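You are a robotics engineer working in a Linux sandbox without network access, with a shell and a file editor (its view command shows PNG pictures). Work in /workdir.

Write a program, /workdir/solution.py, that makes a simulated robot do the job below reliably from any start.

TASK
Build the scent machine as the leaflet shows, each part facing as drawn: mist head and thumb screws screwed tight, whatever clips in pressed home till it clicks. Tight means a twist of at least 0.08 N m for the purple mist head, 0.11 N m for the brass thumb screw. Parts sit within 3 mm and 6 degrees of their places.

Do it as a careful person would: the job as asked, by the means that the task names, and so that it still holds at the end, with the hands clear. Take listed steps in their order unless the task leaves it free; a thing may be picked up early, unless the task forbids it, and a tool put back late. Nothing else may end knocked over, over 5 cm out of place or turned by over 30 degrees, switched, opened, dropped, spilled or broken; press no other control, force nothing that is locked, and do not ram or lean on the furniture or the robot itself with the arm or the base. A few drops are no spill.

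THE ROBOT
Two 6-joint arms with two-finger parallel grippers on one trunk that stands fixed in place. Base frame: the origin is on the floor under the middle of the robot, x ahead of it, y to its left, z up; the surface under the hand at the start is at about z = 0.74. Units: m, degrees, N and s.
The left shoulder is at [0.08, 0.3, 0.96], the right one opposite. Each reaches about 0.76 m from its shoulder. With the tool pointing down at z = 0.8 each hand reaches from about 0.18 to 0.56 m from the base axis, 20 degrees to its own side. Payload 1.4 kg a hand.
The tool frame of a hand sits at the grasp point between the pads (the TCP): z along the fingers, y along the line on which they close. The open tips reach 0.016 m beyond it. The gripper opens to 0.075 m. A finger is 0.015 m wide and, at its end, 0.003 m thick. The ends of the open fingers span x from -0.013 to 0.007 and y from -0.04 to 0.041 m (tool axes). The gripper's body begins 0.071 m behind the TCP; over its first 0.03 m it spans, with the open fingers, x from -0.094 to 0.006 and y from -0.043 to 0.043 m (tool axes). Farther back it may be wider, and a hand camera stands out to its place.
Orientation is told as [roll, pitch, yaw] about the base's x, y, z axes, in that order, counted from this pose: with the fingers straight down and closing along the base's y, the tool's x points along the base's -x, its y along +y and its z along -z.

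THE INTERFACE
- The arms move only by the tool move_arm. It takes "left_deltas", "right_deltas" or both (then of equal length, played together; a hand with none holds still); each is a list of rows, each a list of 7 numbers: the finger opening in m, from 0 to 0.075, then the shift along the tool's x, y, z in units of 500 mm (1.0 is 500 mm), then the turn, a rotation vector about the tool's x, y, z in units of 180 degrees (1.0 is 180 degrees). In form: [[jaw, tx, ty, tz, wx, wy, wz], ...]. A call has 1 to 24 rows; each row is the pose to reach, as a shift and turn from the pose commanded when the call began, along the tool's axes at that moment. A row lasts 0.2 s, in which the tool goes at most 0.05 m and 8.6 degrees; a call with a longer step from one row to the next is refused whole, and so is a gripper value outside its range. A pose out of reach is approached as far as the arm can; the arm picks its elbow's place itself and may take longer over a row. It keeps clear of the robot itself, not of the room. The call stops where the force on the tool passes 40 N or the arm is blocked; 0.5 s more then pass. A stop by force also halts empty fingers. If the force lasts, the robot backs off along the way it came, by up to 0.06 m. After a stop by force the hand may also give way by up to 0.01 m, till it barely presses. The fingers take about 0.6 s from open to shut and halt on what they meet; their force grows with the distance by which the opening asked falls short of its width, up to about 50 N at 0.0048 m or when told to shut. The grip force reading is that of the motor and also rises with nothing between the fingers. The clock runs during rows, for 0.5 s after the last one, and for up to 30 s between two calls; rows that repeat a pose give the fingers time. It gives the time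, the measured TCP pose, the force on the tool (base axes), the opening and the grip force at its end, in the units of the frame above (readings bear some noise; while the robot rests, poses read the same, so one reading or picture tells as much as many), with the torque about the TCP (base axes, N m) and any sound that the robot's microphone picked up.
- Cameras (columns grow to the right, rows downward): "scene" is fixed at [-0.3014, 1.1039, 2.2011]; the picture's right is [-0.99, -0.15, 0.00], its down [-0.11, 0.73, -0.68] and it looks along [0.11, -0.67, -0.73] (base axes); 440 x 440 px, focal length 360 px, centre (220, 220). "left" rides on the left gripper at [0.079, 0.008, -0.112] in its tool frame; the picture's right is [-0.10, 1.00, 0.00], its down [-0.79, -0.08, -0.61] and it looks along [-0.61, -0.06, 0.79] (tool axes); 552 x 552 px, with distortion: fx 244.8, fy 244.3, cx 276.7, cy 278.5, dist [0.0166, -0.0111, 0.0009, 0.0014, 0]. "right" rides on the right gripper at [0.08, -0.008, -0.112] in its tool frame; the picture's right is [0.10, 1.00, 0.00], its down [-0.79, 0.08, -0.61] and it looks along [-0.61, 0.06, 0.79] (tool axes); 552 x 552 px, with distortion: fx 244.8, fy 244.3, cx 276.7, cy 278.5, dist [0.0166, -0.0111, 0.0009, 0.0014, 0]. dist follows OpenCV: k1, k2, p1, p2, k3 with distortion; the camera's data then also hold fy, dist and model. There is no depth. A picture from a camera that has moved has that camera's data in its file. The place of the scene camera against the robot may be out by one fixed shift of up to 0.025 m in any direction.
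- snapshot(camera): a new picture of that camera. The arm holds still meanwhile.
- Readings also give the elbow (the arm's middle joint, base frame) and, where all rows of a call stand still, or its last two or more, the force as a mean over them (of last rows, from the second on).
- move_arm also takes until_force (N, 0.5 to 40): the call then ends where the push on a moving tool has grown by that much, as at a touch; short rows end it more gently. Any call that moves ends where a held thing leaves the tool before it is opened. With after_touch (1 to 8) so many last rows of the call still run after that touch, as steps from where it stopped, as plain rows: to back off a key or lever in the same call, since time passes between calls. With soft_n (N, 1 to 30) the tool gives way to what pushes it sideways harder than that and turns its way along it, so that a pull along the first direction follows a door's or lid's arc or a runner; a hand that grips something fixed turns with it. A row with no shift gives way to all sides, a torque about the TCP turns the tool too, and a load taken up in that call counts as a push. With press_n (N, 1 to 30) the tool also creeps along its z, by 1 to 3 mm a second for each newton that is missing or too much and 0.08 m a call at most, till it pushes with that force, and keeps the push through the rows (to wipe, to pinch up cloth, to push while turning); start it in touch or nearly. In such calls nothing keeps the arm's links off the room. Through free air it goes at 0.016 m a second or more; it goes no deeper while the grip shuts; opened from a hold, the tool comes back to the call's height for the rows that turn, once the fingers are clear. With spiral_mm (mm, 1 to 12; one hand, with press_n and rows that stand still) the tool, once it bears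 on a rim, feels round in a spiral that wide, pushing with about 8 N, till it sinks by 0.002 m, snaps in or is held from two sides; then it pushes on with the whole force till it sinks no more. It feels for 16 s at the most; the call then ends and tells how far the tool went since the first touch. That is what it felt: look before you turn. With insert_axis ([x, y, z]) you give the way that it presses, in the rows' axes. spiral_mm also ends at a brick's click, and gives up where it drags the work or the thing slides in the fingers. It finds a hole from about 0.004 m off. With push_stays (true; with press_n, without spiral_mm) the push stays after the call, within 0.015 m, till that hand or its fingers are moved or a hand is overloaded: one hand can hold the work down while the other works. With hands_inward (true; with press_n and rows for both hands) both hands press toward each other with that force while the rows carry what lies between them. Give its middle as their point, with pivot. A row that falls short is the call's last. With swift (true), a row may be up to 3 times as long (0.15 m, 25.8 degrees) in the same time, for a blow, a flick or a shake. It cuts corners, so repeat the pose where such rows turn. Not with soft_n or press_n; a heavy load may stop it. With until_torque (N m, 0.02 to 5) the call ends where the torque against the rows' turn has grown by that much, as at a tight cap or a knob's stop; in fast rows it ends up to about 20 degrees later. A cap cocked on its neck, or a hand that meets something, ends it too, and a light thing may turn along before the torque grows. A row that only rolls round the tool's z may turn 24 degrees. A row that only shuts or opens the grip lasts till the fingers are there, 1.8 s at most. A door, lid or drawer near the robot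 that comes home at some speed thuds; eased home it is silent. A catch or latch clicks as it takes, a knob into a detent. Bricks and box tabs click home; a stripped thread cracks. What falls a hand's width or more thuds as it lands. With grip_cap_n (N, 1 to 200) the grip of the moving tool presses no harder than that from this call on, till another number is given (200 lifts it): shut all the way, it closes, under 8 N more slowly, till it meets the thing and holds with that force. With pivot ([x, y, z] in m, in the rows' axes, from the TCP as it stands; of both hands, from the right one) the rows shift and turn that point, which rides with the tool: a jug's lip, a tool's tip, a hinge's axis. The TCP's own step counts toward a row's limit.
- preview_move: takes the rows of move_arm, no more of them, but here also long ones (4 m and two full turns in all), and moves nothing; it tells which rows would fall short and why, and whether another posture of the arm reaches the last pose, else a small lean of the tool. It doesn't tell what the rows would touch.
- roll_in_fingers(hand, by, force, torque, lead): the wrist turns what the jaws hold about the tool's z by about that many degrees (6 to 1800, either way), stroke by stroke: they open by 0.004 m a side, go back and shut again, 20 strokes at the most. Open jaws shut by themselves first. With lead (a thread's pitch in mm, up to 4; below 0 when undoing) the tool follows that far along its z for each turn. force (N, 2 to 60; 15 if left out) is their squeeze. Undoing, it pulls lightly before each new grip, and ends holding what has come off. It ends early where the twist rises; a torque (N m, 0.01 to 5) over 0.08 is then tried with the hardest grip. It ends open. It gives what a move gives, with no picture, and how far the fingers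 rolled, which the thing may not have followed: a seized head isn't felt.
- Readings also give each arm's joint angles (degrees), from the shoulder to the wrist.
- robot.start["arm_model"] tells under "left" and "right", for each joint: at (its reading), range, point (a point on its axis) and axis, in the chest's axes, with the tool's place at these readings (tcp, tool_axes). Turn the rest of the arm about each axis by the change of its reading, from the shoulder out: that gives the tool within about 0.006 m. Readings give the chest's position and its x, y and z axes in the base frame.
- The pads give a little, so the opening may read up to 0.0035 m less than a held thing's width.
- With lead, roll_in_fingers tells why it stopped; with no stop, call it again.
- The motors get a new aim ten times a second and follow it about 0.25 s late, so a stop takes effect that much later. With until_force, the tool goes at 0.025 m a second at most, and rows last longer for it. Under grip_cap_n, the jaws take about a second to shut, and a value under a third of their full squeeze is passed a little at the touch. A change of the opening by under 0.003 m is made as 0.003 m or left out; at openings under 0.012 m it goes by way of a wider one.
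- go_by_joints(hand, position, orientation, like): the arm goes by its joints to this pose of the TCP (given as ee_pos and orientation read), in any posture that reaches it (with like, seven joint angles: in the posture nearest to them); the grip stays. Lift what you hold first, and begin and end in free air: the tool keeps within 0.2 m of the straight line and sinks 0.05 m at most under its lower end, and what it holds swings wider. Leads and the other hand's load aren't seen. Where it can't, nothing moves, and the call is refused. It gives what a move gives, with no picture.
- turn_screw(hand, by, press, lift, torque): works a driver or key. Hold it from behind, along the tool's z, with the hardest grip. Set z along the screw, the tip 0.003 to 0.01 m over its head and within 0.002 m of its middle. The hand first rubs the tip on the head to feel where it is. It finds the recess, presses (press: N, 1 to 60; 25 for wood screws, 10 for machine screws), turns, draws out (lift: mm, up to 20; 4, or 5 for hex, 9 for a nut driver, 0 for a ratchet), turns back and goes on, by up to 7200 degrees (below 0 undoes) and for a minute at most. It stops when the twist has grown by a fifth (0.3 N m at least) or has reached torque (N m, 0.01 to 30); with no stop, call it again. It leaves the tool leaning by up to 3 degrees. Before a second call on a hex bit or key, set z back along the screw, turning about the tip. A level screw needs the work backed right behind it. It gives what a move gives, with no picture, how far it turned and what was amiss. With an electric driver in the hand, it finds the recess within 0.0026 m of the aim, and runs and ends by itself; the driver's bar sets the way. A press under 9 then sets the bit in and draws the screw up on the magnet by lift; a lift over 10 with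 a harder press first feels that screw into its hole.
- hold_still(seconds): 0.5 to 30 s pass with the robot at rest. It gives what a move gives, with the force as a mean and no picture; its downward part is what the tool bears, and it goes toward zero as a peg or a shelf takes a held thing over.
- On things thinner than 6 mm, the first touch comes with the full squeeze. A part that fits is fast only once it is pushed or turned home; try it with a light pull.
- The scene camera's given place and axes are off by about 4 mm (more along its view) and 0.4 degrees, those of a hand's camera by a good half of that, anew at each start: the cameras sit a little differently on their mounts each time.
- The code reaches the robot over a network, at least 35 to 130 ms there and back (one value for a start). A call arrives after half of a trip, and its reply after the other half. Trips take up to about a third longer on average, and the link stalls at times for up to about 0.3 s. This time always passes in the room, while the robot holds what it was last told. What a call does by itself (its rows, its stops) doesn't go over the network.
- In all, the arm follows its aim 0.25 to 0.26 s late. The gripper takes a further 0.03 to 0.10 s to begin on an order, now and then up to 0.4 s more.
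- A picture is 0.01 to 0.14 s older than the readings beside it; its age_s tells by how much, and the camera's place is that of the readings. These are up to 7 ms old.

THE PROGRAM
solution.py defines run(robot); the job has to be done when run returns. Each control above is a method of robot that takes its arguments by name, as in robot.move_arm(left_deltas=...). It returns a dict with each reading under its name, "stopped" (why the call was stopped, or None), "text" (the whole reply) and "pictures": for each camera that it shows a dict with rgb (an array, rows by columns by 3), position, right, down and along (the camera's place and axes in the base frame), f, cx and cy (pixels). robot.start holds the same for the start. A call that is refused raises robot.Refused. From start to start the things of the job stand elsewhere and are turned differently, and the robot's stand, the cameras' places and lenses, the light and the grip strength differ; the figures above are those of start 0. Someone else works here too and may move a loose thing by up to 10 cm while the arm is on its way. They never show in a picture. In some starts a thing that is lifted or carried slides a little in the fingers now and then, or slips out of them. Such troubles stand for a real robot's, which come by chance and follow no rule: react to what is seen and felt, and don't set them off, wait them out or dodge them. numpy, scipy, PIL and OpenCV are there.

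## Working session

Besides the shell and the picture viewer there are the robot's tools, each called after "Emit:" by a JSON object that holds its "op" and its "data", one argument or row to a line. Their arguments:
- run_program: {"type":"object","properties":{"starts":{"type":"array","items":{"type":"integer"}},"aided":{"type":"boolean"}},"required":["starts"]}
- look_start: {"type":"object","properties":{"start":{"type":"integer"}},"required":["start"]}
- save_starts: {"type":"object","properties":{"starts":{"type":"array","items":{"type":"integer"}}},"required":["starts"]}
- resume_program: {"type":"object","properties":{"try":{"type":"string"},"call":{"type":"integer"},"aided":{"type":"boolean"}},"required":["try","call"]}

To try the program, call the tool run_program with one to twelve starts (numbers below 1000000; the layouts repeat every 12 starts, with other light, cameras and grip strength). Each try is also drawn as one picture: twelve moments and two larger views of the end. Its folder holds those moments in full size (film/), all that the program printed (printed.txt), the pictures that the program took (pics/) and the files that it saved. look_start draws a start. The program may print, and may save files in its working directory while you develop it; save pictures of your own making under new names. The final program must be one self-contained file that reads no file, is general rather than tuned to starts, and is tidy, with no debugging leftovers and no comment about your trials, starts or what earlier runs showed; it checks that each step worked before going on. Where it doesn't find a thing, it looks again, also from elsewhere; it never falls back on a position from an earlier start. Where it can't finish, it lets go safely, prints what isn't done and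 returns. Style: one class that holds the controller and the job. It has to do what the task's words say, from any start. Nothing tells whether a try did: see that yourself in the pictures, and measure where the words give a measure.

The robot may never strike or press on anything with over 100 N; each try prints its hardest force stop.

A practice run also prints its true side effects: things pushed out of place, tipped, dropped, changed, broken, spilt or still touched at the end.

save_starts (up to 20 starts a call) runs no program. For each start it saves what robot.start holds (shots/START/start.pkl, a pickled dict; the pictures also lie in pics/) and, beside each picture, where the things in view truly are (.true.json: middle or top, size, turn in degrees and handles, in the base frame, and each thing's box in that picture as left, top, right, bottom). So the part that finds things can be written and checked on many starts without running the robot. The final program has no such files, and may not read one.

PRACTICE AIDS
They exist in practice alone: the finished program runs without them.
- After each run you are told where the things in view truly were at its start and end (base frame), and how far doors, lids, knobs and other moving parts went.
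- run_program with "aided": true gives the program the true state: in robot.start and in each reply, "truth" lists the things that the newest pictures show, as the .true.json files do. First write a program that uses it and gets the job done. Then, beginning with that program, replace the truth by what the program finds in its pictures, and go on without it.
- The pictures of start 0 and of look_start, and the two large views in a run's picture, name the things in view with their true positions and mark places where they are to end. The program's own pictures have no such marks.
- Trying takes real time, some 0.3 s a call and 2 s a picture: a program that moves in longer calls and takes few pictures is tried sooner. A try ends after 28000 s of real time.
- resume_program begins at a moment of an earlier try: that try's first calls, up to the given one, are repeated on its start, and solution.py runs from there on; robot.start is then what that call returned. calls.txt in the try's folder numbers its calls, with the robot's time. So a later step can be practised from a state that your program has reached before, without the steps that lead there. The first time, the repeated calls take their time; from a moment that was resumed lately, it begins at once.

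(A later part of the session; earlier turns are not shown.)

```bash
cd /workdir; ls; cat solution.py; wc -l src/*.py
```

```text
dev
pics
runs
shots
solution.py
src
start0
import sys;sys.path.insert(0,'/workdir/dev')
from devrun import *
def run(robot):
    b=restore('/workdir/runs/041_start48/ck_s0.pkl',robot);D=[]
    def rec(h):
        D.append((h,inverse(h,b.aim[h])[0],b.joints(h),np.array(b.reading[h+'_force']),np.array(b.reading[h+'_torque'])))
    for h,x,y,yaw,pitch,roll in(('right',520,-150,20,0,0),('right',560,-100,20,40,0),('right',520,-150,60,10,35),('left',540,-20,-30,30,0)):
        T=at(x,y,18)@about('z',yaw)@about('y',-pitch)@about('x',roll)@DOWN
        b.set_jaw(h,0,grip_cap_n=15)
        try:b.travel(h,at(z=8)@T)
        except Trouble as e:b.note('T',e);continue
        A=b.aim[h];rec(h)
        for d in((0,0,-8),(0,0,-16),(0,0,-26),(0,0,-36),(8,0,-36),(-8,0,-36),(0,8,-36),(0,-8,-36),(0,0,-20),(0,0,0)):
            b.send(h,stepped(b.aim[h],at(*d)@A,6,5));rec(h)
        b.relax(h);b.slide(h,at(z=30)@b.tool(h))
    pickle.dump(D,open('/workdir/dev/stiff.pkl','wb'))
   284 src/a_geom.py
    98 src/b_shapes.py
   118 src/c_vision.py
   242 src/d_search.py
   119 src/e_plan.py
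   100 src/f_grasp.py
    70 src/m_class.py
   277 src/n_see.py
   154 src/o_move.py
   147 src/p_survey.py
   354 src/q_handle.py
   310 src/r_job.py
  2273 total
```

Emit:
{"op": "resume_program", "data": {
  "try": "041_start48",
  "call": 125
}}

```text
start 48: the program crashed; ended at 266 s after 3 calls; force stops 0; side effects: none; picture: runs/042_start48/film.png
truly, at the start (base frame, m): scent machine chassis middle [0.51, -0.123, 0.784], turned 97.0 degrees; black fan middle [0.524, -0.286, 0.76], turned 25.0 degrees; yellow air filter middle [0.412, -0.449, 0.768], turned -90.0 degrees; air pump middle [0.628, -0.402, 0.771], turned -40.0 degrees; square oil bottle middle [0.567, -0.437, 0.769], turned 28.0 degrees; white suction tube middle [0.493, -0.483, 0.763], turned -118.0 degrees; white cover middle [0.572, 0.185, 0.794], turned -90.0 degrees; blue cell middle [0.343, 0.3, 0.747], turned -69.0 degrees; blue cell middle [0.42, 0.18, 0.753], turned 40.0 degrees; blue cell middle [0.448, 0.268, 0.756], turned -90.0 degrees; blue cell middle [0.428, 0.103, 0.753], turned 107.0 degrees; red cell strap middle [0.467, 0.13, 0.751], turned 0.0 degrees; green circuit card middle [0.361, -0.555, 0.746], turned -76.0 degrees; orange air bridge middle [0.46, -0.416, 0.753], turned 100.0 degrees; purple mist head middle [0.593, -0.338, 0.761], turned -168.0 degrees; brass thumb screw middle [0.641, -0.508, 0.758], turned 83.0 degrees
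truly, at the end (base frame, m): scent machine chassis middle [0.392, -0.119, 0.784], turned -91.0 degrees; air pump middle [0.628, -0.402, 0.771], turned -40.0 degrees; square oil bottle middle [0.567, -0.437, 0.769], turned 28.0 degrees; white cover middle [0.572, 0.185, 0.794], turned -90.0 degrees; blue cell middle [0.343, 0.3, 0.747], turned -69.0 degrees; blue cell middle [0.42, 0.18, 0.753], turned 40.0 degrees; blue cell middle [0.448, 0.268, 0.756], turned -90.0 degrees; blue cell middle [0.428, 0.103, 0.753], turned 107.0 degrees; red cell strap middle [0.467, 0.13, 0.751], turned 0.0 degrees; silver nozzle middle [0.405, 0.333, 0.749], turned 165.0 degrees; black timer wheel middle [0.34, 0.176, 0.747], turned 90.0 degrees; machine fittings board middle [0.512, -0.449, 0.763], turned -90.0 degrees; machine parts board middle [0.503, 0.185, 0.745], turned -90.0 degrees; scent machine leaflet middle [0.794, -0.136, 0.873], turned -84.0 degrees
Traceback (most recent call last):
  File "solution.py", line 9, in run
    b.set_jaw(h,0,grip_cap_n=15)
    ~~~~~~~~~^^^^^^^^^^^^^^^^^^^
  File "/workdir/dev/main.py", line 1368, in set_jaw
    self.play(hand, np.array([self.aim[hand]] * 2), jaw, **options)
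    ~~~~~~~~~^^^^^^^^^^^^^^^^^^^^^^^^^^^^^^^^^^^^^^^^^^^^^^^^^^^^^^
  File "/workdir/dev/main.py", line 1361, in play
    raise Trouble("the %s hand did not get through its move (%s)" % (hand, self.reading["stopped"]))
main.Trouble: the right hand did not get through its move (None)
```

```bash
cd /workdir; cat src/a_geom.py src/o_move.py src/m_class.py
```

```text
"""Builds the scent machine with two arms, guided by the hand cameras.

Lengths are in mm and angles in degrees, in the robot's base axes with the table top at z = 0.
Poses are 4x4 matrices; most helpers also take stacks of them.
"""
from functools import lru_cache, partial
from itertools import islice, product
from types import SimpleNamespace

import cv2
import numpy as np
from numpy.linalg import inv, norm
from scipy.ndimage import distance_transform_edt
from scipy.optimize import least_squares
from scipy.spatial.transform import Rotation

# ---------------------------------------------------------------- rigid motions


def at(x=0.0, y=0.0, z=0.0):
    """A pure shift."""
    p = np.stack(np.broadcast_arrays(x, y, z), -1)
    T = np.zeros(p.shape[:-1] + (4, 4)) + np.eye(4)
    T[..., :3, 3] = p
    return T


def about(axis, degrees):
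    """A pure turn about the x, y or z axis."""
    a, k = np.radians(degrees), "xyz".index(axis)
    i, j = (k + 1) % 3, (k + 2) % 3
    T = np.zeros(np.shape(a) + (4, 4)) + np.eye(4)
    T[..., i, i] = T[..., j, j] = np.cos(a)
    T[..., j, i], T[..., i, j] = np.sin(a), -np.sin(a)
    return T


def apply(T, points):
    return points @ np.swapaxes(T[..., :3, :3], -1, -2) + T[..., None, :3, 3]


def nudged(T, step):
    """T shifted by step[:3] and turned about its own origin by the rotation vector step[3:]."""
    step = np.asarray(step, float)
    turn = Rotation.from_rotvec(step[..., 3:].reshape(-1, 3), degrees=True).as_matrix()
    out = at(*np.moveaxis(T[..., :3, 3] + step[..., :3], -1, 0))
    out[..., :3, :3] = turn.reshape(step.shape[:-1] + (3, 3)) @ T[..., :3, :3]
    return out


def step_between(A, B):
    """The step with which nudged() takes A to B."""
    turn = B[..., :3, :3] @ np.swapaxes(A[..., :3, :3], -1, -2)
    w = Rotation.from_matrix(turn.reshape(-1, 3, 3)).as_rotvec(degrees=True)
    return np.concatenate([B[..., :3, 3] - A[..., :3, 3], w.reshape(turn.shape[:-1])], -1)


def apart(A, B):
    """Distance and angle between two poses."""
    step = step_between(A, B)
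    return norm(step[..., :3], axis=-1), norm(step[..., 3:], axis=-1)


def unit(v):
    return v / (norm(v, axis=-1, keepdims=True) + 1e-12)


def slope(v):
    """The angle of a unit vector from straight up."""
    return np.degrees(np.arccos(np.clip(v[..., 2], -1, 1)))


def levelled(T, z):
    """T set upright at the height z."""
    return at(T[0, 3], T[1, 3], z) @ about("z", np.degrees(np.arctan2(T[1, 0], T[0, 0])))


def spread(shift, turn):
    """A pose covariance from standard deviations (numbers, or one for each axis)."""
    return np.diag(np.r_[np.ones(3) * shift, np.ones(3) * turn] ** 2)


def carried(cov, T, point):
    """The covariance of the pose T, given in its own axes, as it bears on something fixed to T at that point."""
    lever = np.eye(6)
    lever[:3, 3:] = np.radians(np.cross(point - T[:3, 3], np.eye(3)))
    lever = lever @ np.kron(np.eye(2), T[:3, :3])
    return lever @ cov @ lever.T


# ---------------------------------------------------------------- the arms

SIDE = {"left": 1.0, "right": -1.0}
OTHER = {"left": "right", "right": "left"}
TABLE_HEIGHT = 740.0
DOWN = about("y", 180)
JOINT_MIN = np.array([-148.0, -88, 26, -87, 3, -117])
JOINT_MAX = np.array([173.0, 118, 175, 87, 177, 117])
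SHOULDER_X, SHOULDER_Y, SHOULDER_Z, SHOULDER_OUT = 60.0, 300.0, 220.0, 20.0
UPPER_ARM, FOREARM, FOREARM_RISE, WRIST = 264.0, 245.0, 60.0, 74.0
WRIST_TO_TCP = np.array([44.0, 0.0, 166.3])


def forward(hand, q):
    """The tool pose for six joint angles."""
    s = SIDE[hand]
    q1, q2, q3, q4, q5, q6 = np.moveaxis(np.asarray(q, float), -1, 0)
    return (at(SHOULDER_X, s * SHOULDER_Y, SHOULDER_Z) @ about("z", -s * q1) @ at(SHOULDER_OUT)
            @ about("y", q2) @ at(z=UPPER_ARM) @ about("y", q3 - 90) @ at(FOREARM, 0, FOREARM_RISE)
            @ about("y", q4 - 90) @ at(z=-WRIST) @ about("x", s * (q5 - 90)) @ about("z", s * q6)
            @ DOWN @ at(*WRIST_TO_TCP))


def inverse(hand, T, least_bend=0.0):
    """Joint angles for a tool pose, and the room left to the limits (below 0: out of reach)."""
    s, R = SIDE[hand], T[..., :3, :3]
    wrist = T[..., :3, 3] - R @ WRIST_TO_TCP - [SHOULDER_X, s * SHOULDER_Y, SHOULDER_Z]
    heading = np.arctan2(wrist[..., 1], wrist[..., 0])
    c, n = np.cos(heading), np.sin(heading)

    def in_arm_plane(v):
        return v[..., 0] * c + v[..., 1] * n, v[..., 1] * c - v[..., 0] * n, v[..., 2]

    out, left, up = in_arm_plane(R[..., 2])
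    roll, pitch = np.arcsin(np.clip(left, -1, 1)), np.arctan2(-out, -up)
    cp, sp = np.cos(pitch), np.sin(pitch)
    out, left, up = in_arm_plane(-R[..., 0])
    spin = np.arctan2(left * np.cos(roll) + (out * sp + up * cp) * np.sin(roll), out * cp - up * sp)
    reach = np.hypot(wrist[..., 0], wrist[..., 1]) - SHOULDER_OUT + WRIST * sp
    height = wrist[..., 2] + WRIST * cp
    lower, span = np.hypot(FOREARM, FOREARM_RISE), np.hypot(reach, height)
    bend = np.arccos(np.clip((span ** 2 - UPPER_ARM ** 2 - lower ** 2) / (2 * UPPER_ARM * lower),
                             -1, np.cos(np.radians(least_bend))))
    q2 = np.arctan2(reach, height) - np.arctan2(lower * np.sin(bend), UPPER_ARM + lower * np.cos(bend))
    q3 = bend + np.arctan2(FOREARM_RISE, FOREARM)
    q = np.degrees(np.stack([-s * heading, q2, q3, pitch + np.pi - q2 - q3, np.pi / 2 + s * roll, s * spin], -1))
    return q, np.minimum(np.minimum(q - JOINT_MIN, JOINT_MAX - q).min(-1), UPPER_ARM + lower - span)


def nearest_joints(hand, T):
    """Joint angles within the limits that bring the tool to T, or near it with the elbow still bent."""
    return np.clip(inverse(hand, T, 14)[0], JOINT_MIN, JOINT_MAX)


def joint_errors(errors, q):
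    """What the joint readings miss: an offset each, and the give of the arm under its own weight."""
    upper = np.sin(np.radians(q[..., 1]))
    lower = np.sin(np.radians(q[..., 1] + q[..., 2] - 10))
    tool = np.sin(np.radians(q[..., 1] + q[..., 2] + q[..., 3]))
    load = np.stack([upper + 0.6 * lower + 0.25 * tool, lower + 0.4 * tool, tool], -1)
    out = errors[:6] + 0 * q
    out[..., 1:4] += errors[6:9] * load
    return out


def true_pose(hand, errors, q):
    """Where the tool truly is. errors: 6 joint offsets, 3 gives, the arm's shift, the fingers' nudge."""
    return at(*errors[9:12]) @ forward(hand, q + joint_errors(errors, q)) @ nudged(np.eye(4), errors[12:])


def joints_for(hand, errors, T):
    """The joint readings at which the tool is truly at T, and the room left to the limits."""
    q, room = inverse(hand, at(*-errors[9:12]) @ T @ inv(nudged(np.eye(4), errors[12:])))
    q = q - joint_errors(errors, q - errors[:6])
    return q, np.minimum(room, np.minimum(q - JOINT_MIN, JOINT_MAX - q).min(-1))


# ---------------------------------------------------------------- solids made of convex pieces


def prism(low, high, colour, sharp=True, rims=True):
    """A convex piece between two rings of corners, both counter-clockwise seen from the second."""
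    return SimpleNamespace(corners=np.array([low, high], float), colour=colour, sharp=sharp, rims=rims, depth=0)


def rectangle(x0, x1, y0, y1, z):
    return [(x0, y0, z), (x1, y0, z), (x1, y1, z), (x0, y1, z)]


def box(length, width, z0, z1, colour, x=0.0, y=0.0):
    sides = x - length / 2, x + length / 2, y - width / 2, y + width / 2
    return prism(rectangle(*sides, z0), rectangle(*sides, z1), colour)


def cylinder(diameter, z0, z1, colour, x=0.0, y=0.0, top=None):
    a = np.radians(np.arange(0, 360, 18) + 9)
    rings = [np.c_[x + 0.504 * d * np.cos(a), y + 0.504 * d * np.sin(a), 0 * a + z]
             for d, z in ((diameter, z0), (top or diameter, z1))]
    return prism(*rings, colour, sharp=False)


def disc(diameter, z, colour, x=0.0, y=0.0):
    """A round mark or hole on an upper face."""
    return cylinder(diameter, z - 0.8, z + 0.1, colour, x, y)


def patch(length, width, z, colour, x=0.0, y=0.0):
    """A square-cornered mark or pocket on an upper face."""
    return box(length, width, z - 0.8, z + 0.1, colour, x, y)


def pocket(mark, depth):
    """Makes a mark the mouth of a pocket."""
    mark.depth = depth
    return mark


def placed(T, pieces):
    return [prism(*apply(T, p.corners), p.colour, p.sharp, p.rims) for p in pieces]


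def solid(pieces, spacing=1.5):
    """Bounding planes and edge samples of a union of convex pieces."""
    planes, edges, count, faces = [], [], 0, 2 + max(piece.corners.shape[1] for piece in pieces)
    for piece in pieces:
        low, high = piece.corners
        n = len(low)
        ring, on = np.arange(n), (np.arange(n) + 1) % n
        side = unit(np.cross(low[on] - low, high - low))
        up = np.tile(unit(np.cross(low[1] - low[0], low[2] - low[1])), (n, 1))
        normals = np.r_[side, up[:1], -up[:1]]
        planes.append(np.resize(np.c_[normals, (normals * np.r_[low, high[:1], low[:1]]).sum(1)], (faces, 4)))
        kinds = [(on, on + n, side, side[on], (piece.sharp, False))]
        if piece.rims:
            kinds += [(ring, on, side, -up, (True, True)), (ring + n, on + n, side, up, (True, True))]
        edges += [np.c_[a + count, b + count, n1, n2, np.tile(flags, (n, 1))] for a, b, n1, n2, flags in kinds]
        count += 2 * n
    corners, edges = np.concatenate([p.corners.reshape(-1, 3) for p in pieces]), np.concatenate(edges)
    length = norm(corners[edges[:, 1].astype(int)] - corners[edges[:, 0].astype(int)], axis=1)
    repeats = np.ceil(length / spacing).astype(int) * (length > 1 - 0.4 * edges[:, 9])
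    share = np.concatenate([(np.arange(k) + 0.5) / k for k in repeats if k])
    edges, length = np.repeat(edges, repeats, 0), np.repeat(length / np.maximum(repeats, 1), repeats)
    ends = edges[:, :2].astype(int)
    along = corners[ends[:, 1]] - corners[ends[:, 0]]
    points = corners[ends[:, 0]] + share[:, None] * along
    centres = np.array([p.corners.mean((0, 1)) for p in pieces])
    shape = SimpleNamespace(pieces=pieces, planes=np.array(planes), corners=corners, centres=centres,
                            radii=np.array([norm(p.corners - c, axis=2).max() for p, c in zip(pieces, centres)]),
                            radius=norm(corners, axis=1).max(), templates=None)
    keep = depth_in(shape, points) < 0.3
    shape.points, shape.tangents, shape.lengths = points[keep], unit(along[keep]), length[keep]
    shape.normals, shape.sharp = edges[keep, 2:8].reshape(-1, 2, 3), edges[keep, 8] > 0
    shape.ends, shape.share = ends[keep], share[keep]  #DBG
    return shape


def depth_in(shape, points):
    """How deep each point lies in a solid; below 0 it is at least that far outside."""
    flat = points.reshape(-1, 3)
    depth = [(planes[:, 3] - flat @ planes[:, :3].T).min(1) for planes in shape.planes]
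    return np.max(depth, 0).reshape(points.shape[:-1])


def cast(shape, origins, rays):
    """How far each ray runs till it enters a solid, and which piece it meets there."""
    origins = np.broadcast_to(origins, rays.shape)
    along = rays @ shape.centres.T - (rays * origins).sum(1)[:, None]
    away = (shape.centres ** 2).sum(1) - 2 * origins @ shape.centres.T + (origins ** 2).sum(1)[:, None]
    i, k = np.nonzero(away - along ** 2 < shape.radii ** 2)
    planes = shape.planes[k]
    gap = planes[..., 3] - 0.05 - np.einsum("ijk,ik->ij", planes[..., :3], origins[i])
    rate = np.einsum("ijk,ik->ij", planes[..., :3], rays[i]) + 1e-12
    enter = np.where(rate < 0, gap / rate, 0).max(1)
    hit = enter < np.where(rate > 0, gap / rate, np.inf).min(1)
    run = np.full(along.shape, np.inf)
    run[i[hit], k[hit]] = enter[hit]
    return run.min(1), run.argmin(1)


def skin(pieces, spacing):
    """Points strewn over the faces of some pieces."""
    points = []
    for piece in pieces:
        low, high = piece.corners
        rings = list(np.linspace(low, high, int(norm(high - low, axis=1).max() / spacing) + 2))
        for cap in piece.corners if piece.rims else ():
            rings += list(np.linspace(cap, cap * 0 + cap.mean(0), int(norm(cap.std(0)) / spacing) + 2)[1:])
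        for ring in rings:
            for a, b in zip(ring, np.roll(ring, -1, 0)):
                points += list(np.linspace(a, b, int(norm(b - a) / spacing) + 1, endpoint=False))
    points = np.array(points)
    return points[np.unique(np.round(points / (0.6 * spacing)), axis=0, return_index=True)[1]]


    # ------------------------------------------------------------ moving

    def reach(self, hand, T):
        """The joint readings that bring the tool to T, and the room left to the limits."""
        return joints_for(hand, self.errors[hand], inv(self.drift[hand]) @ T)

    def command(self, hand, T):
        """The pose to ask for so that the tool gets to T, or as near as it can."""
        return forward(hand, np.clip(self.reach(hand, T)[0] + self.sag[hand], JOINT_MIN, JOINT_MAX))

    def trail(self, hand):
        """By how much each joint falls short of its command."""
        return inverse(hand, self.aim[hand])[0] - self.joints(hand)

    def go_to(self, hand, pose):
        """Commands a pose outright, by the joints; tells whether the robot took it."""
        try:
            self.reading = self.robot.go_by_joints(
                hand=hand, position=((pose[:3, 3] + [0, 0, TABLE_HEIGHT]) / 1000).tolist(),
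                orientation=Rotation.from_matrix((pose @ DOWN)[:3, :3]).as_euler("xyz", degrees=True).tolist(),
                like=list(self.reading[hand + "_joint angles"]))
        except self.robot.Refused:
            return False
        self.aim[hand] = pose
        return True

    def relax(self, hand, sink=0.0):
        """Takes the command, which a push or a stop leaves unknown, back to where the tool is."""
        for lift in (-sink, 2, 8):
            q = nearest_joints(hand, at(z=lift) @ self.read_pose(hand)) + self.sag[hand]
            if self.go_to(hand, forward(hand, np.clip(q, JOINT_MIN, JOINT_MAX))):
                return
        raise Trouble("the %s arm does not take its commands" % hand)

    def send(self, hand, poses, **options):
        """One call of move_arm through these commanded poses."""
        steps = step_between(np.eye(4), inv(self.aim[hand]) @ poses)
        rows = np.c_[np.full(len(steps), self.jaw[hand] / 1000), steps[:, :3] / 500, steps[:, 3:] / 180]
        try:
            self.reading = self.robot.move_arm(**{hand + "_deltas": rows.tolist()}, **options)
        except self.robot.Refused as refusal:
            raise Trouble("a move of the %s hand was refused (%s)" % (hand, refusal))
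        self.aim[hand] = poses[-1]
        self.clicks += any(sound in self.reading["text"].partition("heard")[2] for sound in ("snap", "click"))

    def play(self, hand, poses, jaw=None, **options):
        """Runs through commanded poses, one a row."""
        self.jaw[hand] = self.jaw[hand] if jaw is None else min(jaw, JAW_OPEN)
        for k in range(0, len(poses), 24):
            self.send(hand, poses[k:k + 24], **options)
            distance, angle = apart(self.aim[hand], self.read_pose(hand))
            if self.reading["stopped"] or "out of reach" in self.reading["text"] or distance > 40 or angle > 9:
                raise Trouble("the %s hand did not get through its move (%s)" % (hand, self.reading["stopped"]))

    def slide(self, hand, T, step=8.0, jaw=None, **options):
        """Moves the tool straight to T, by so many mm a row."""
        self.play(hand, stepped(self.aim[hand], self.command(hand, T), step, min(step / 2, 7)), jaw, **options)

    def set_jaw(self, hand, jaw, **options):
        self.play(hand, np.array([self.aim[hand]] * 2), jaw, **options)

    def room(self, *left_out):
        """The relief of all known things but these, widened by several radii."""
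        things = self.others(*left_out, *self.held.values())
        key = [thing.T.tobytes() for thing in things]
        if key != self.last_room[0]:
            relief = relief_of(things)
            self.last_room = key, {radius: widened(relief, radius) for radius in (1, 3, 5, 6, 8, 12)}
        return self.last_room[1]

    def moving_points(self, hand):
        """Points on the gripper and on what it holds, in the tool's axes."""
        near, far = hand_points(max(self.opening(hand), self.jaw[hand]))
        part = self.held[hand]
        return np.r_[near[::5], far, apply(part.grip, hull_points(part.kind)) if part else near[:0]]

    def travel(self, hand, T, jaw=None):
        """Takes the tool to T by the lowest way that clears everything on the table."""
        if not self.parked[OTHER[hand]] and not self.together:
            self.park(OTHER[hand])
        self.jaw[hand] = self.jaw[hand] if jaw is None else min(jaw, JAW_OPEN)
        self.drift[hand], self.parked[hand] = np.eye(4), False
        if self.held[hand]:
            self.held[hand].views = []
        relief, points = np.maximum(self.room()[12], HEADROOM), self.moving_points(hand)
        start, goal = self.aim[hand], self.command(hand, T)
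        line = forward(hand, np.linspace(inverse(hand, start)[0], inverse(hand, goal)[0], 50))

        def lifted(poses, level):
            q = nearest_joints(hand, at(z=np.maximum(level - poses[..., 2, 3], 0)) @ poses)
            return q, forward(hand, q)

        def clearance(q):
            return gap_over(relief, apply(true_pose(hand, self.errors[hand], q - self.sag[hand]), points))

        for level in np.arange(line[:, 2, 3].min(), 400, 15):
            q, cruise = lifted(line, level)
            if clearance(q).min() > 18 + 15 * self.sag[hand].any():
                break
        else:
            raise Trouble("there is no free way for the %s hand" % hand)
        pace = (28, 5) if self.held[hand] else (45, 7.3)
        up, down = (lifted(end, np.linspace(end[2, 3], level, 20))[1] for end in (start, goal))
        legs = np.r_[start[None], up], np.r_[up[-1:], cruise], np.r_[down[::-1], goal[None]]
        rows = [thinned(leg, *pace) for leg in legs if np.max(apart(leg[0], leg)) > 0.01]
        self.play(hand, np.concatenate([np.r_[leg, leg[-1:]] for leg in rows] + [goal[None]]))

    def park(self, hand):
        """Takes a hand out of the way, beside the table."""
        self.parked[OTHER[hand]], other = True, self.parked[OTHER[hand]]
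        try:
            self.travel(hand, parking_pose(hand))
        finally:
            self.parked[OTHER[hand]] = other
        self.parked[hand] = True

    def viewpoint(self, hand, point, taken, distance, part):
        """A hand's pose for a close look at a point, from another side than the views taken; None if there is none."""
        yaw, pitch, far = (a.ravel() for a in np.meshgrid(np.arange(0, 360, 15), (0, 15, 30, 42), (1, 1.2, 1.5)))
        T = at(*point) @ about("z", yaw) @ about("y", -pitch) @ DOWN
        T = T @ at(*-apply(self.mount[hand], np.outer(far * distance, unit(np.array([0, -0.42, 1])))).T)
        q, spare = joints_for(hand, self.errors[hand], T)
        eyes = (T @ self.mount[hand])[:, :3, 3]
        cost = (3 * far + np.abs(pitch - 28) / 40 + np.abs(q - self.joints(hand)).max(1) / 150
                + 0.3 * np.maximum(8 - spare, 0) + 0.3 * self.rng.random(len(T)))
        for view in taken:
            cost += 5 * np.maximum(unit(eyes - point) @ unit(view.T[:3, 3] - point) - 0.6, 0)
        for thing in self.others(part):
            run = cast(thing.shape, apply(inv(thing.T), eyes), unit(point - eyes) @ thing.T[:3, :3])[0]
            cost += 4 * (run < norm(point - eyes, axis=1) - 12)
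        relief = np.maximum(self.room()[12], HEADROOM)
        clear = gap_over(relief, apply(T, np.concatenate(hand_points(JAW_OPEN, 2)))) > 22
        cost[~clear | (spare < 2)] = np.inf
        return T[cost.argmin()] if np.isfinite(cost.min()) else None

    def view_from(self, hand):
        view = self.snap(hand)
        self.mask_fingers(view)
        return view

    def look(self, hand):
        """A view from where the hand is, corrected by the landmarks in it."""
        view = self.view_from(hand)
        self.drift[hand] = self.anchor(view) @ self.drift[hand]
        return view

    def look_at(self, point, taken=(), distance=160.0, part=None):
        """A list of one close view of a point, or an empty one where no hand gets there."""
        for hand in sorted(SIDE, key=lambda hand: -SIDE[hand] * point[1]):
            T = self.viewpoint(hand, point, taken, distance, part)
            if T is not None:
                self.travel(hand, T, JAW_OPEN)
                return [self.look(hand)]
        return []
# ---------------------------------------------------------------- the controller and the job


# Poses for a first look, as x, y (to the hand's own side), z, yaw and pitch.
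OVERVIEW = [(370, 470, 220, 10, 20), (470, 380, 200, 75, 10), (545, 320, 190, 0, 25), (380, 290, 235, 0, 15),
            (450, 280, 200, -75, 10), (500, 90, 200, -15, 22), (370, 120, 215, -25, 12), (420, 110, 170, -70, 30)]
WHOLE_TABLE = [(x, y) for x in (375, 505, 635) for y in np.arange(-585, 600, 130)]
HEADROOM = 55  # kept free on the way, for parts that lie where they are not expected


def hand_pose(hand, x, y, z, yaw, pitch):
    return at(x, SIDE[hand] * y, z) @ about("z", SIDE[hand] * yaw) @ about("y", -pitch) @ DOWN


def parking_pose(hand):
    return hand_pose(hand, 220, 430, 260, 20, 0)


def thing_of(kind):
    """T is a thing's pose, if known, and place its pose on the chassis once it is in."""
    return SimpleNamespace(kind=kind, shape=SHAPES[kind], T=None, place=None, tries=0)


class Trouble(Exception):
    """A step did not work out."""


class ScentMachineBuilder:
    """Finds the parts with the hand cameras and puts the machine together."""

    def __init__(self, robot):
        self.robot, self.reading = robot, robot.start
        self.rng = np.random.default_rng(0)
        self.errors = {hand: np.zeros(18) for hand in SIDE}
        self.drift = {hand: np.eye(4) for hand in SIDE}  # what the last picture showed beyond the errors
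        self.sag = {hand: np.zeros(6) for hand in SIDE}  # how far the joints give under a heavy load
        self.gain = {hand: np.ones(3) for hand in SIDE}
        self.aim = {hand: self.read_pose(hand) for hand in SIDE}  # the pose last commanded
        self.jaw = {hand: JAW_OPEN for hand in SIDE}
        self.mount = {}
        for hand in SIDE:
            picture = robot.start["pictures"][hand]
            camera = at(*(1000 * np.array(picture["position"]) - [0, 0, TABLE_HEIGHT]))
            axes = np.array([picture["right"], picture["down"], picture["along"]])
            camera[:3, :3] = Rotation.from_matrix(axes.T).as_matrix()
            self.mount[hand] = inv(self.aim[hand]) @ camera
        self.held, self.parked, self.together = dict.fromkeys(SIDE), dict.fromkeys(SIDE, False), False
        self.large = {kind: thing_of(kind) for kind in ("chassis", "cover", "fittings tray", "parts tray", "leaflet")}
        self.parts = [thing_of(step.kind) for step in STEPS if step.kind != "cover"]
        self.chassis, self.cover = self.large["chassis"], self.large["cover"]
        self.chassis.place, self.stand = np.eye(4), np.eye(4)
        self.marks = []  # the things by which the cameras find their places
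        self.table, self.last_room, self.machine_known, self.clicks = None, (None, None), True, 0

    # ------------------------------------------------------------ readings

    def read_pose(self, hand):
        T = at(*(1000 * np.array(self.reading[hand + "_ee_pos"]) - [0, 0, TABLE_HEIGHT]))
        T[:3, :3] = Rotation.from_euler("xyz", self.reading[hand + "_orientation"], degrees=True).as_matrix()
        return T @ DOWN

    def joints(self, hand):
        return inverse(hand, self.read_pose(hand))[0]

    def tool(self, hand):
        return self.drift[hand] @ true_pose(hand, self.errors[hand], self.joints(hand))

    def opening(self, hand):
        return 1000 * self.reading[hand + "_gripper_width"]
```

```bash
cd /workdir; grep -n CHECKPOINT runs/041_start48/*.txt | head; ls runs/041_start48 | head -30; cat dev/devrun.py; cat runs/042_start48/calls.txt | tail -5; ls runs/042_start48; cat runs/042_start48/log.txt 2>/dev/null | tail
```

```text
runs/041_start48/log.txt:168:  CHECKPOINT stock call 93 clock 165 real 153 cpu 28
runs/041_start48/log.txt:295:  CHECKPOINT s0 call 125 clock 262 real 335 cpu 79
c
calls.txt
ck_s0.pkl
ck_stock.pkl
film
film.png
log.txt
pics
printed.txt
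solution.py
"""development wrapper: logs calls, records pictures, checkpoints"""
import os;os.environ['OMP_NUM_THREADS']='1';os.environ['OPENBLAS_NUM_THREADS']='1'
import sys,pickle,time,traceback,shutil,zlib;sys.path.insert(0,'/workdir/dev')
import main
from main import *
cv2.setNumThreads(1);main.print=lambda *a:None
np.set_printoptions(precision=2,suppress=True,linewidth=200,legacy='1.25')
def fmt(w): return ' '.join('%.2f'%x if isinstance(x,float) else str(x) for x in w).replace('array','')
class Spy:
    def __init__(s,robot,n=0):s.r=robot;s.n=n;s.start=robot.start;s.Refused=robot.Refused;s.log=open('log.txt','a',buffering=1);s.t0=time.time();s.truth=None;s.seen={}
    def __getattr__(s,k):
        def f(**a):
            s.n+=1;r=getattr(s.r,k)(**a)
            if r.get('truth'):
                s.truth=r['truth']
                for t in s.truth:s.seen[t['name'],tuple(np.round(np.array(t['centre'])*100))]=t
            if k!='snapshot':
                h=a.get('hand') or ('left' if 'left_deltas' in a else 'right')
                extra=[l for l in r['text'].split('\n') if not l.startswith(('clock','left_','right_','chest')) and 'joints allow' not in l]
                s.log.write('#%d t%.0f %s %s %s F%s w%.1f g%.0f %s\n'%(s.n,r['clock'],k,h[0],{x:(len(y) if 'deltas' in x else y) for x,y in a.items() if x not in('hand','insert_axis','position','orientation','like')},r[h+'_force'],r[h+'_gripper_width']*1e3,r[h+'_grip_force'],' | '.join(extra).replace('; the commanded pose is now the measured one','').replace('tool went since the first touch','went')))
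            return r
        return f
class Dev(ScentMachineBuilder):
    def note(s,*w):s.robot.log.write('  '+fmt(w)+'\n')
    def snap(s,hand):
        v=super().snap(hand);v.n=s.robot.n;s.note('snap #%d'%v.n,hand);return v
    def picture(s,view,part,T,label):
        import off
        r=min(max(part.shape.radius*1.4,35),130);os.makedirs('c',exist_ok=True)
        cv2.imwrite('c/%04d_%s.png'%(view.n,label),off.crop(view,T[:3,3],r,[(part.shape,T)],300,'%d %s %s'%(view.n,label,part.kind),s.others(part)))
    def true(s,*kinds):
        from truth import short
        L=[(short(t['name']),np.array(t['centre'])*1e3-[0,0,740],t['yaw'],t['tilt']) for t in s.robot.truth or []]
        C=[at(p[0],p[1],0)@about('z',y) for n,p,y,t in L if n=='chassis']
        for n,p,y,t in L:
            if n in kinds and (n!='cell' or p[2]>24 or len(kinds)>1):
                if C and n!='chassis' and norm(p[:2]-C[0][:2,3])<135:s.note('TRUE(ch)',n,apply(inv(C[0]),p[None])[0],'yaw %.0f tilt %.1f'%((y-step_between(np.eye(4),C[0])[5]+180)%360-180,t))
                elif n=='chassis' or not C:s.note('TRUE',n,p,'yaw %.0f tilt %.1f'%(y,t))
    def save(s,tag):
        d={k:v for k,v in vars(s).items() if k not in('robot','last_room','views') or k=='views' and tag=='stock'};d['reading']={k:v for k,v in s.reading.items() if k!='pictures'}
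        A=[*s.large.values(),*s.parts];d['truth']=getattr(s.robot,'seen',None)
        for t in A:t.shape=None
        open('ck_%s.pkl'%tag,'wb').write(zlib.compress(pickle.dumps((s.robot.n,d)),1))
        for t in A:t.shape=SHAPES[t.kind]
        s.note('CHECKPOINT',tag,'call',s.robot.n,'clock %.0f real %.0f cpu %.0f'%(s.reading['clock'],time.time()-s.robot.t0,time.process_time()))
    def complete(s,step):
        k=[x is step for x in STEPS].index(True);s.save('s%d'%k);s.note('STEP',k,step.kind);super().complete(step);s.note('DONE',k,step.kind)
    def go(s,first=0,last=99):
        try:
            if first<0:s.prepare()
            for step in STEPS[max(first,0):last]:s.complete(step)
            s.save('end');s.stand_clear()
        except Exception:s.note('EXC',traceback.format_exc()[-900:])
def restore(path,robot=None):
    n,d=pickle.loads(zlib.decompress(open(path,'rb').read()));b=Dev.__new__(Dev);vars(b).update(d);b.last_room=(None,None)
    for t in [*b.large.values(),*b.parts]:t.shape=SHAPES[t.kind]
    if robot:b.robot=Spy(robot,n)
    else:b.note=b.picture=lambda *w:None
    return b
124 261.9 s move_arm
125 261.9 s snapshot
126 263.9 s move_arm
127 265.4 s move_arm
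128 266.3 s move_arm
calls.txt
film
film.png
log.txt
pics
printed.txt
solution.py
#126 t264 move_arm r {'right_deltas': 2, 'grip_cap_n': 15} F[-0.1, 0.3, 0.2] w11.6 g19 
#127 t265 move_arm r {'right_deltas': 22} F[-2.4, -1.1, -0.8] w0.0 g38 stopped in row 5 (right hand): the held thing left the tool
  T the right hand did not get through its move (stopped in row 5 (right hand): the held thing left the tool; the commanded pose is now the measured one)
#128 t266 move_arm r {'right_deltas': 2, 'grip_cap_n': 15} F[-0.2, 0.0, -0.6] w0.0 g39 
```

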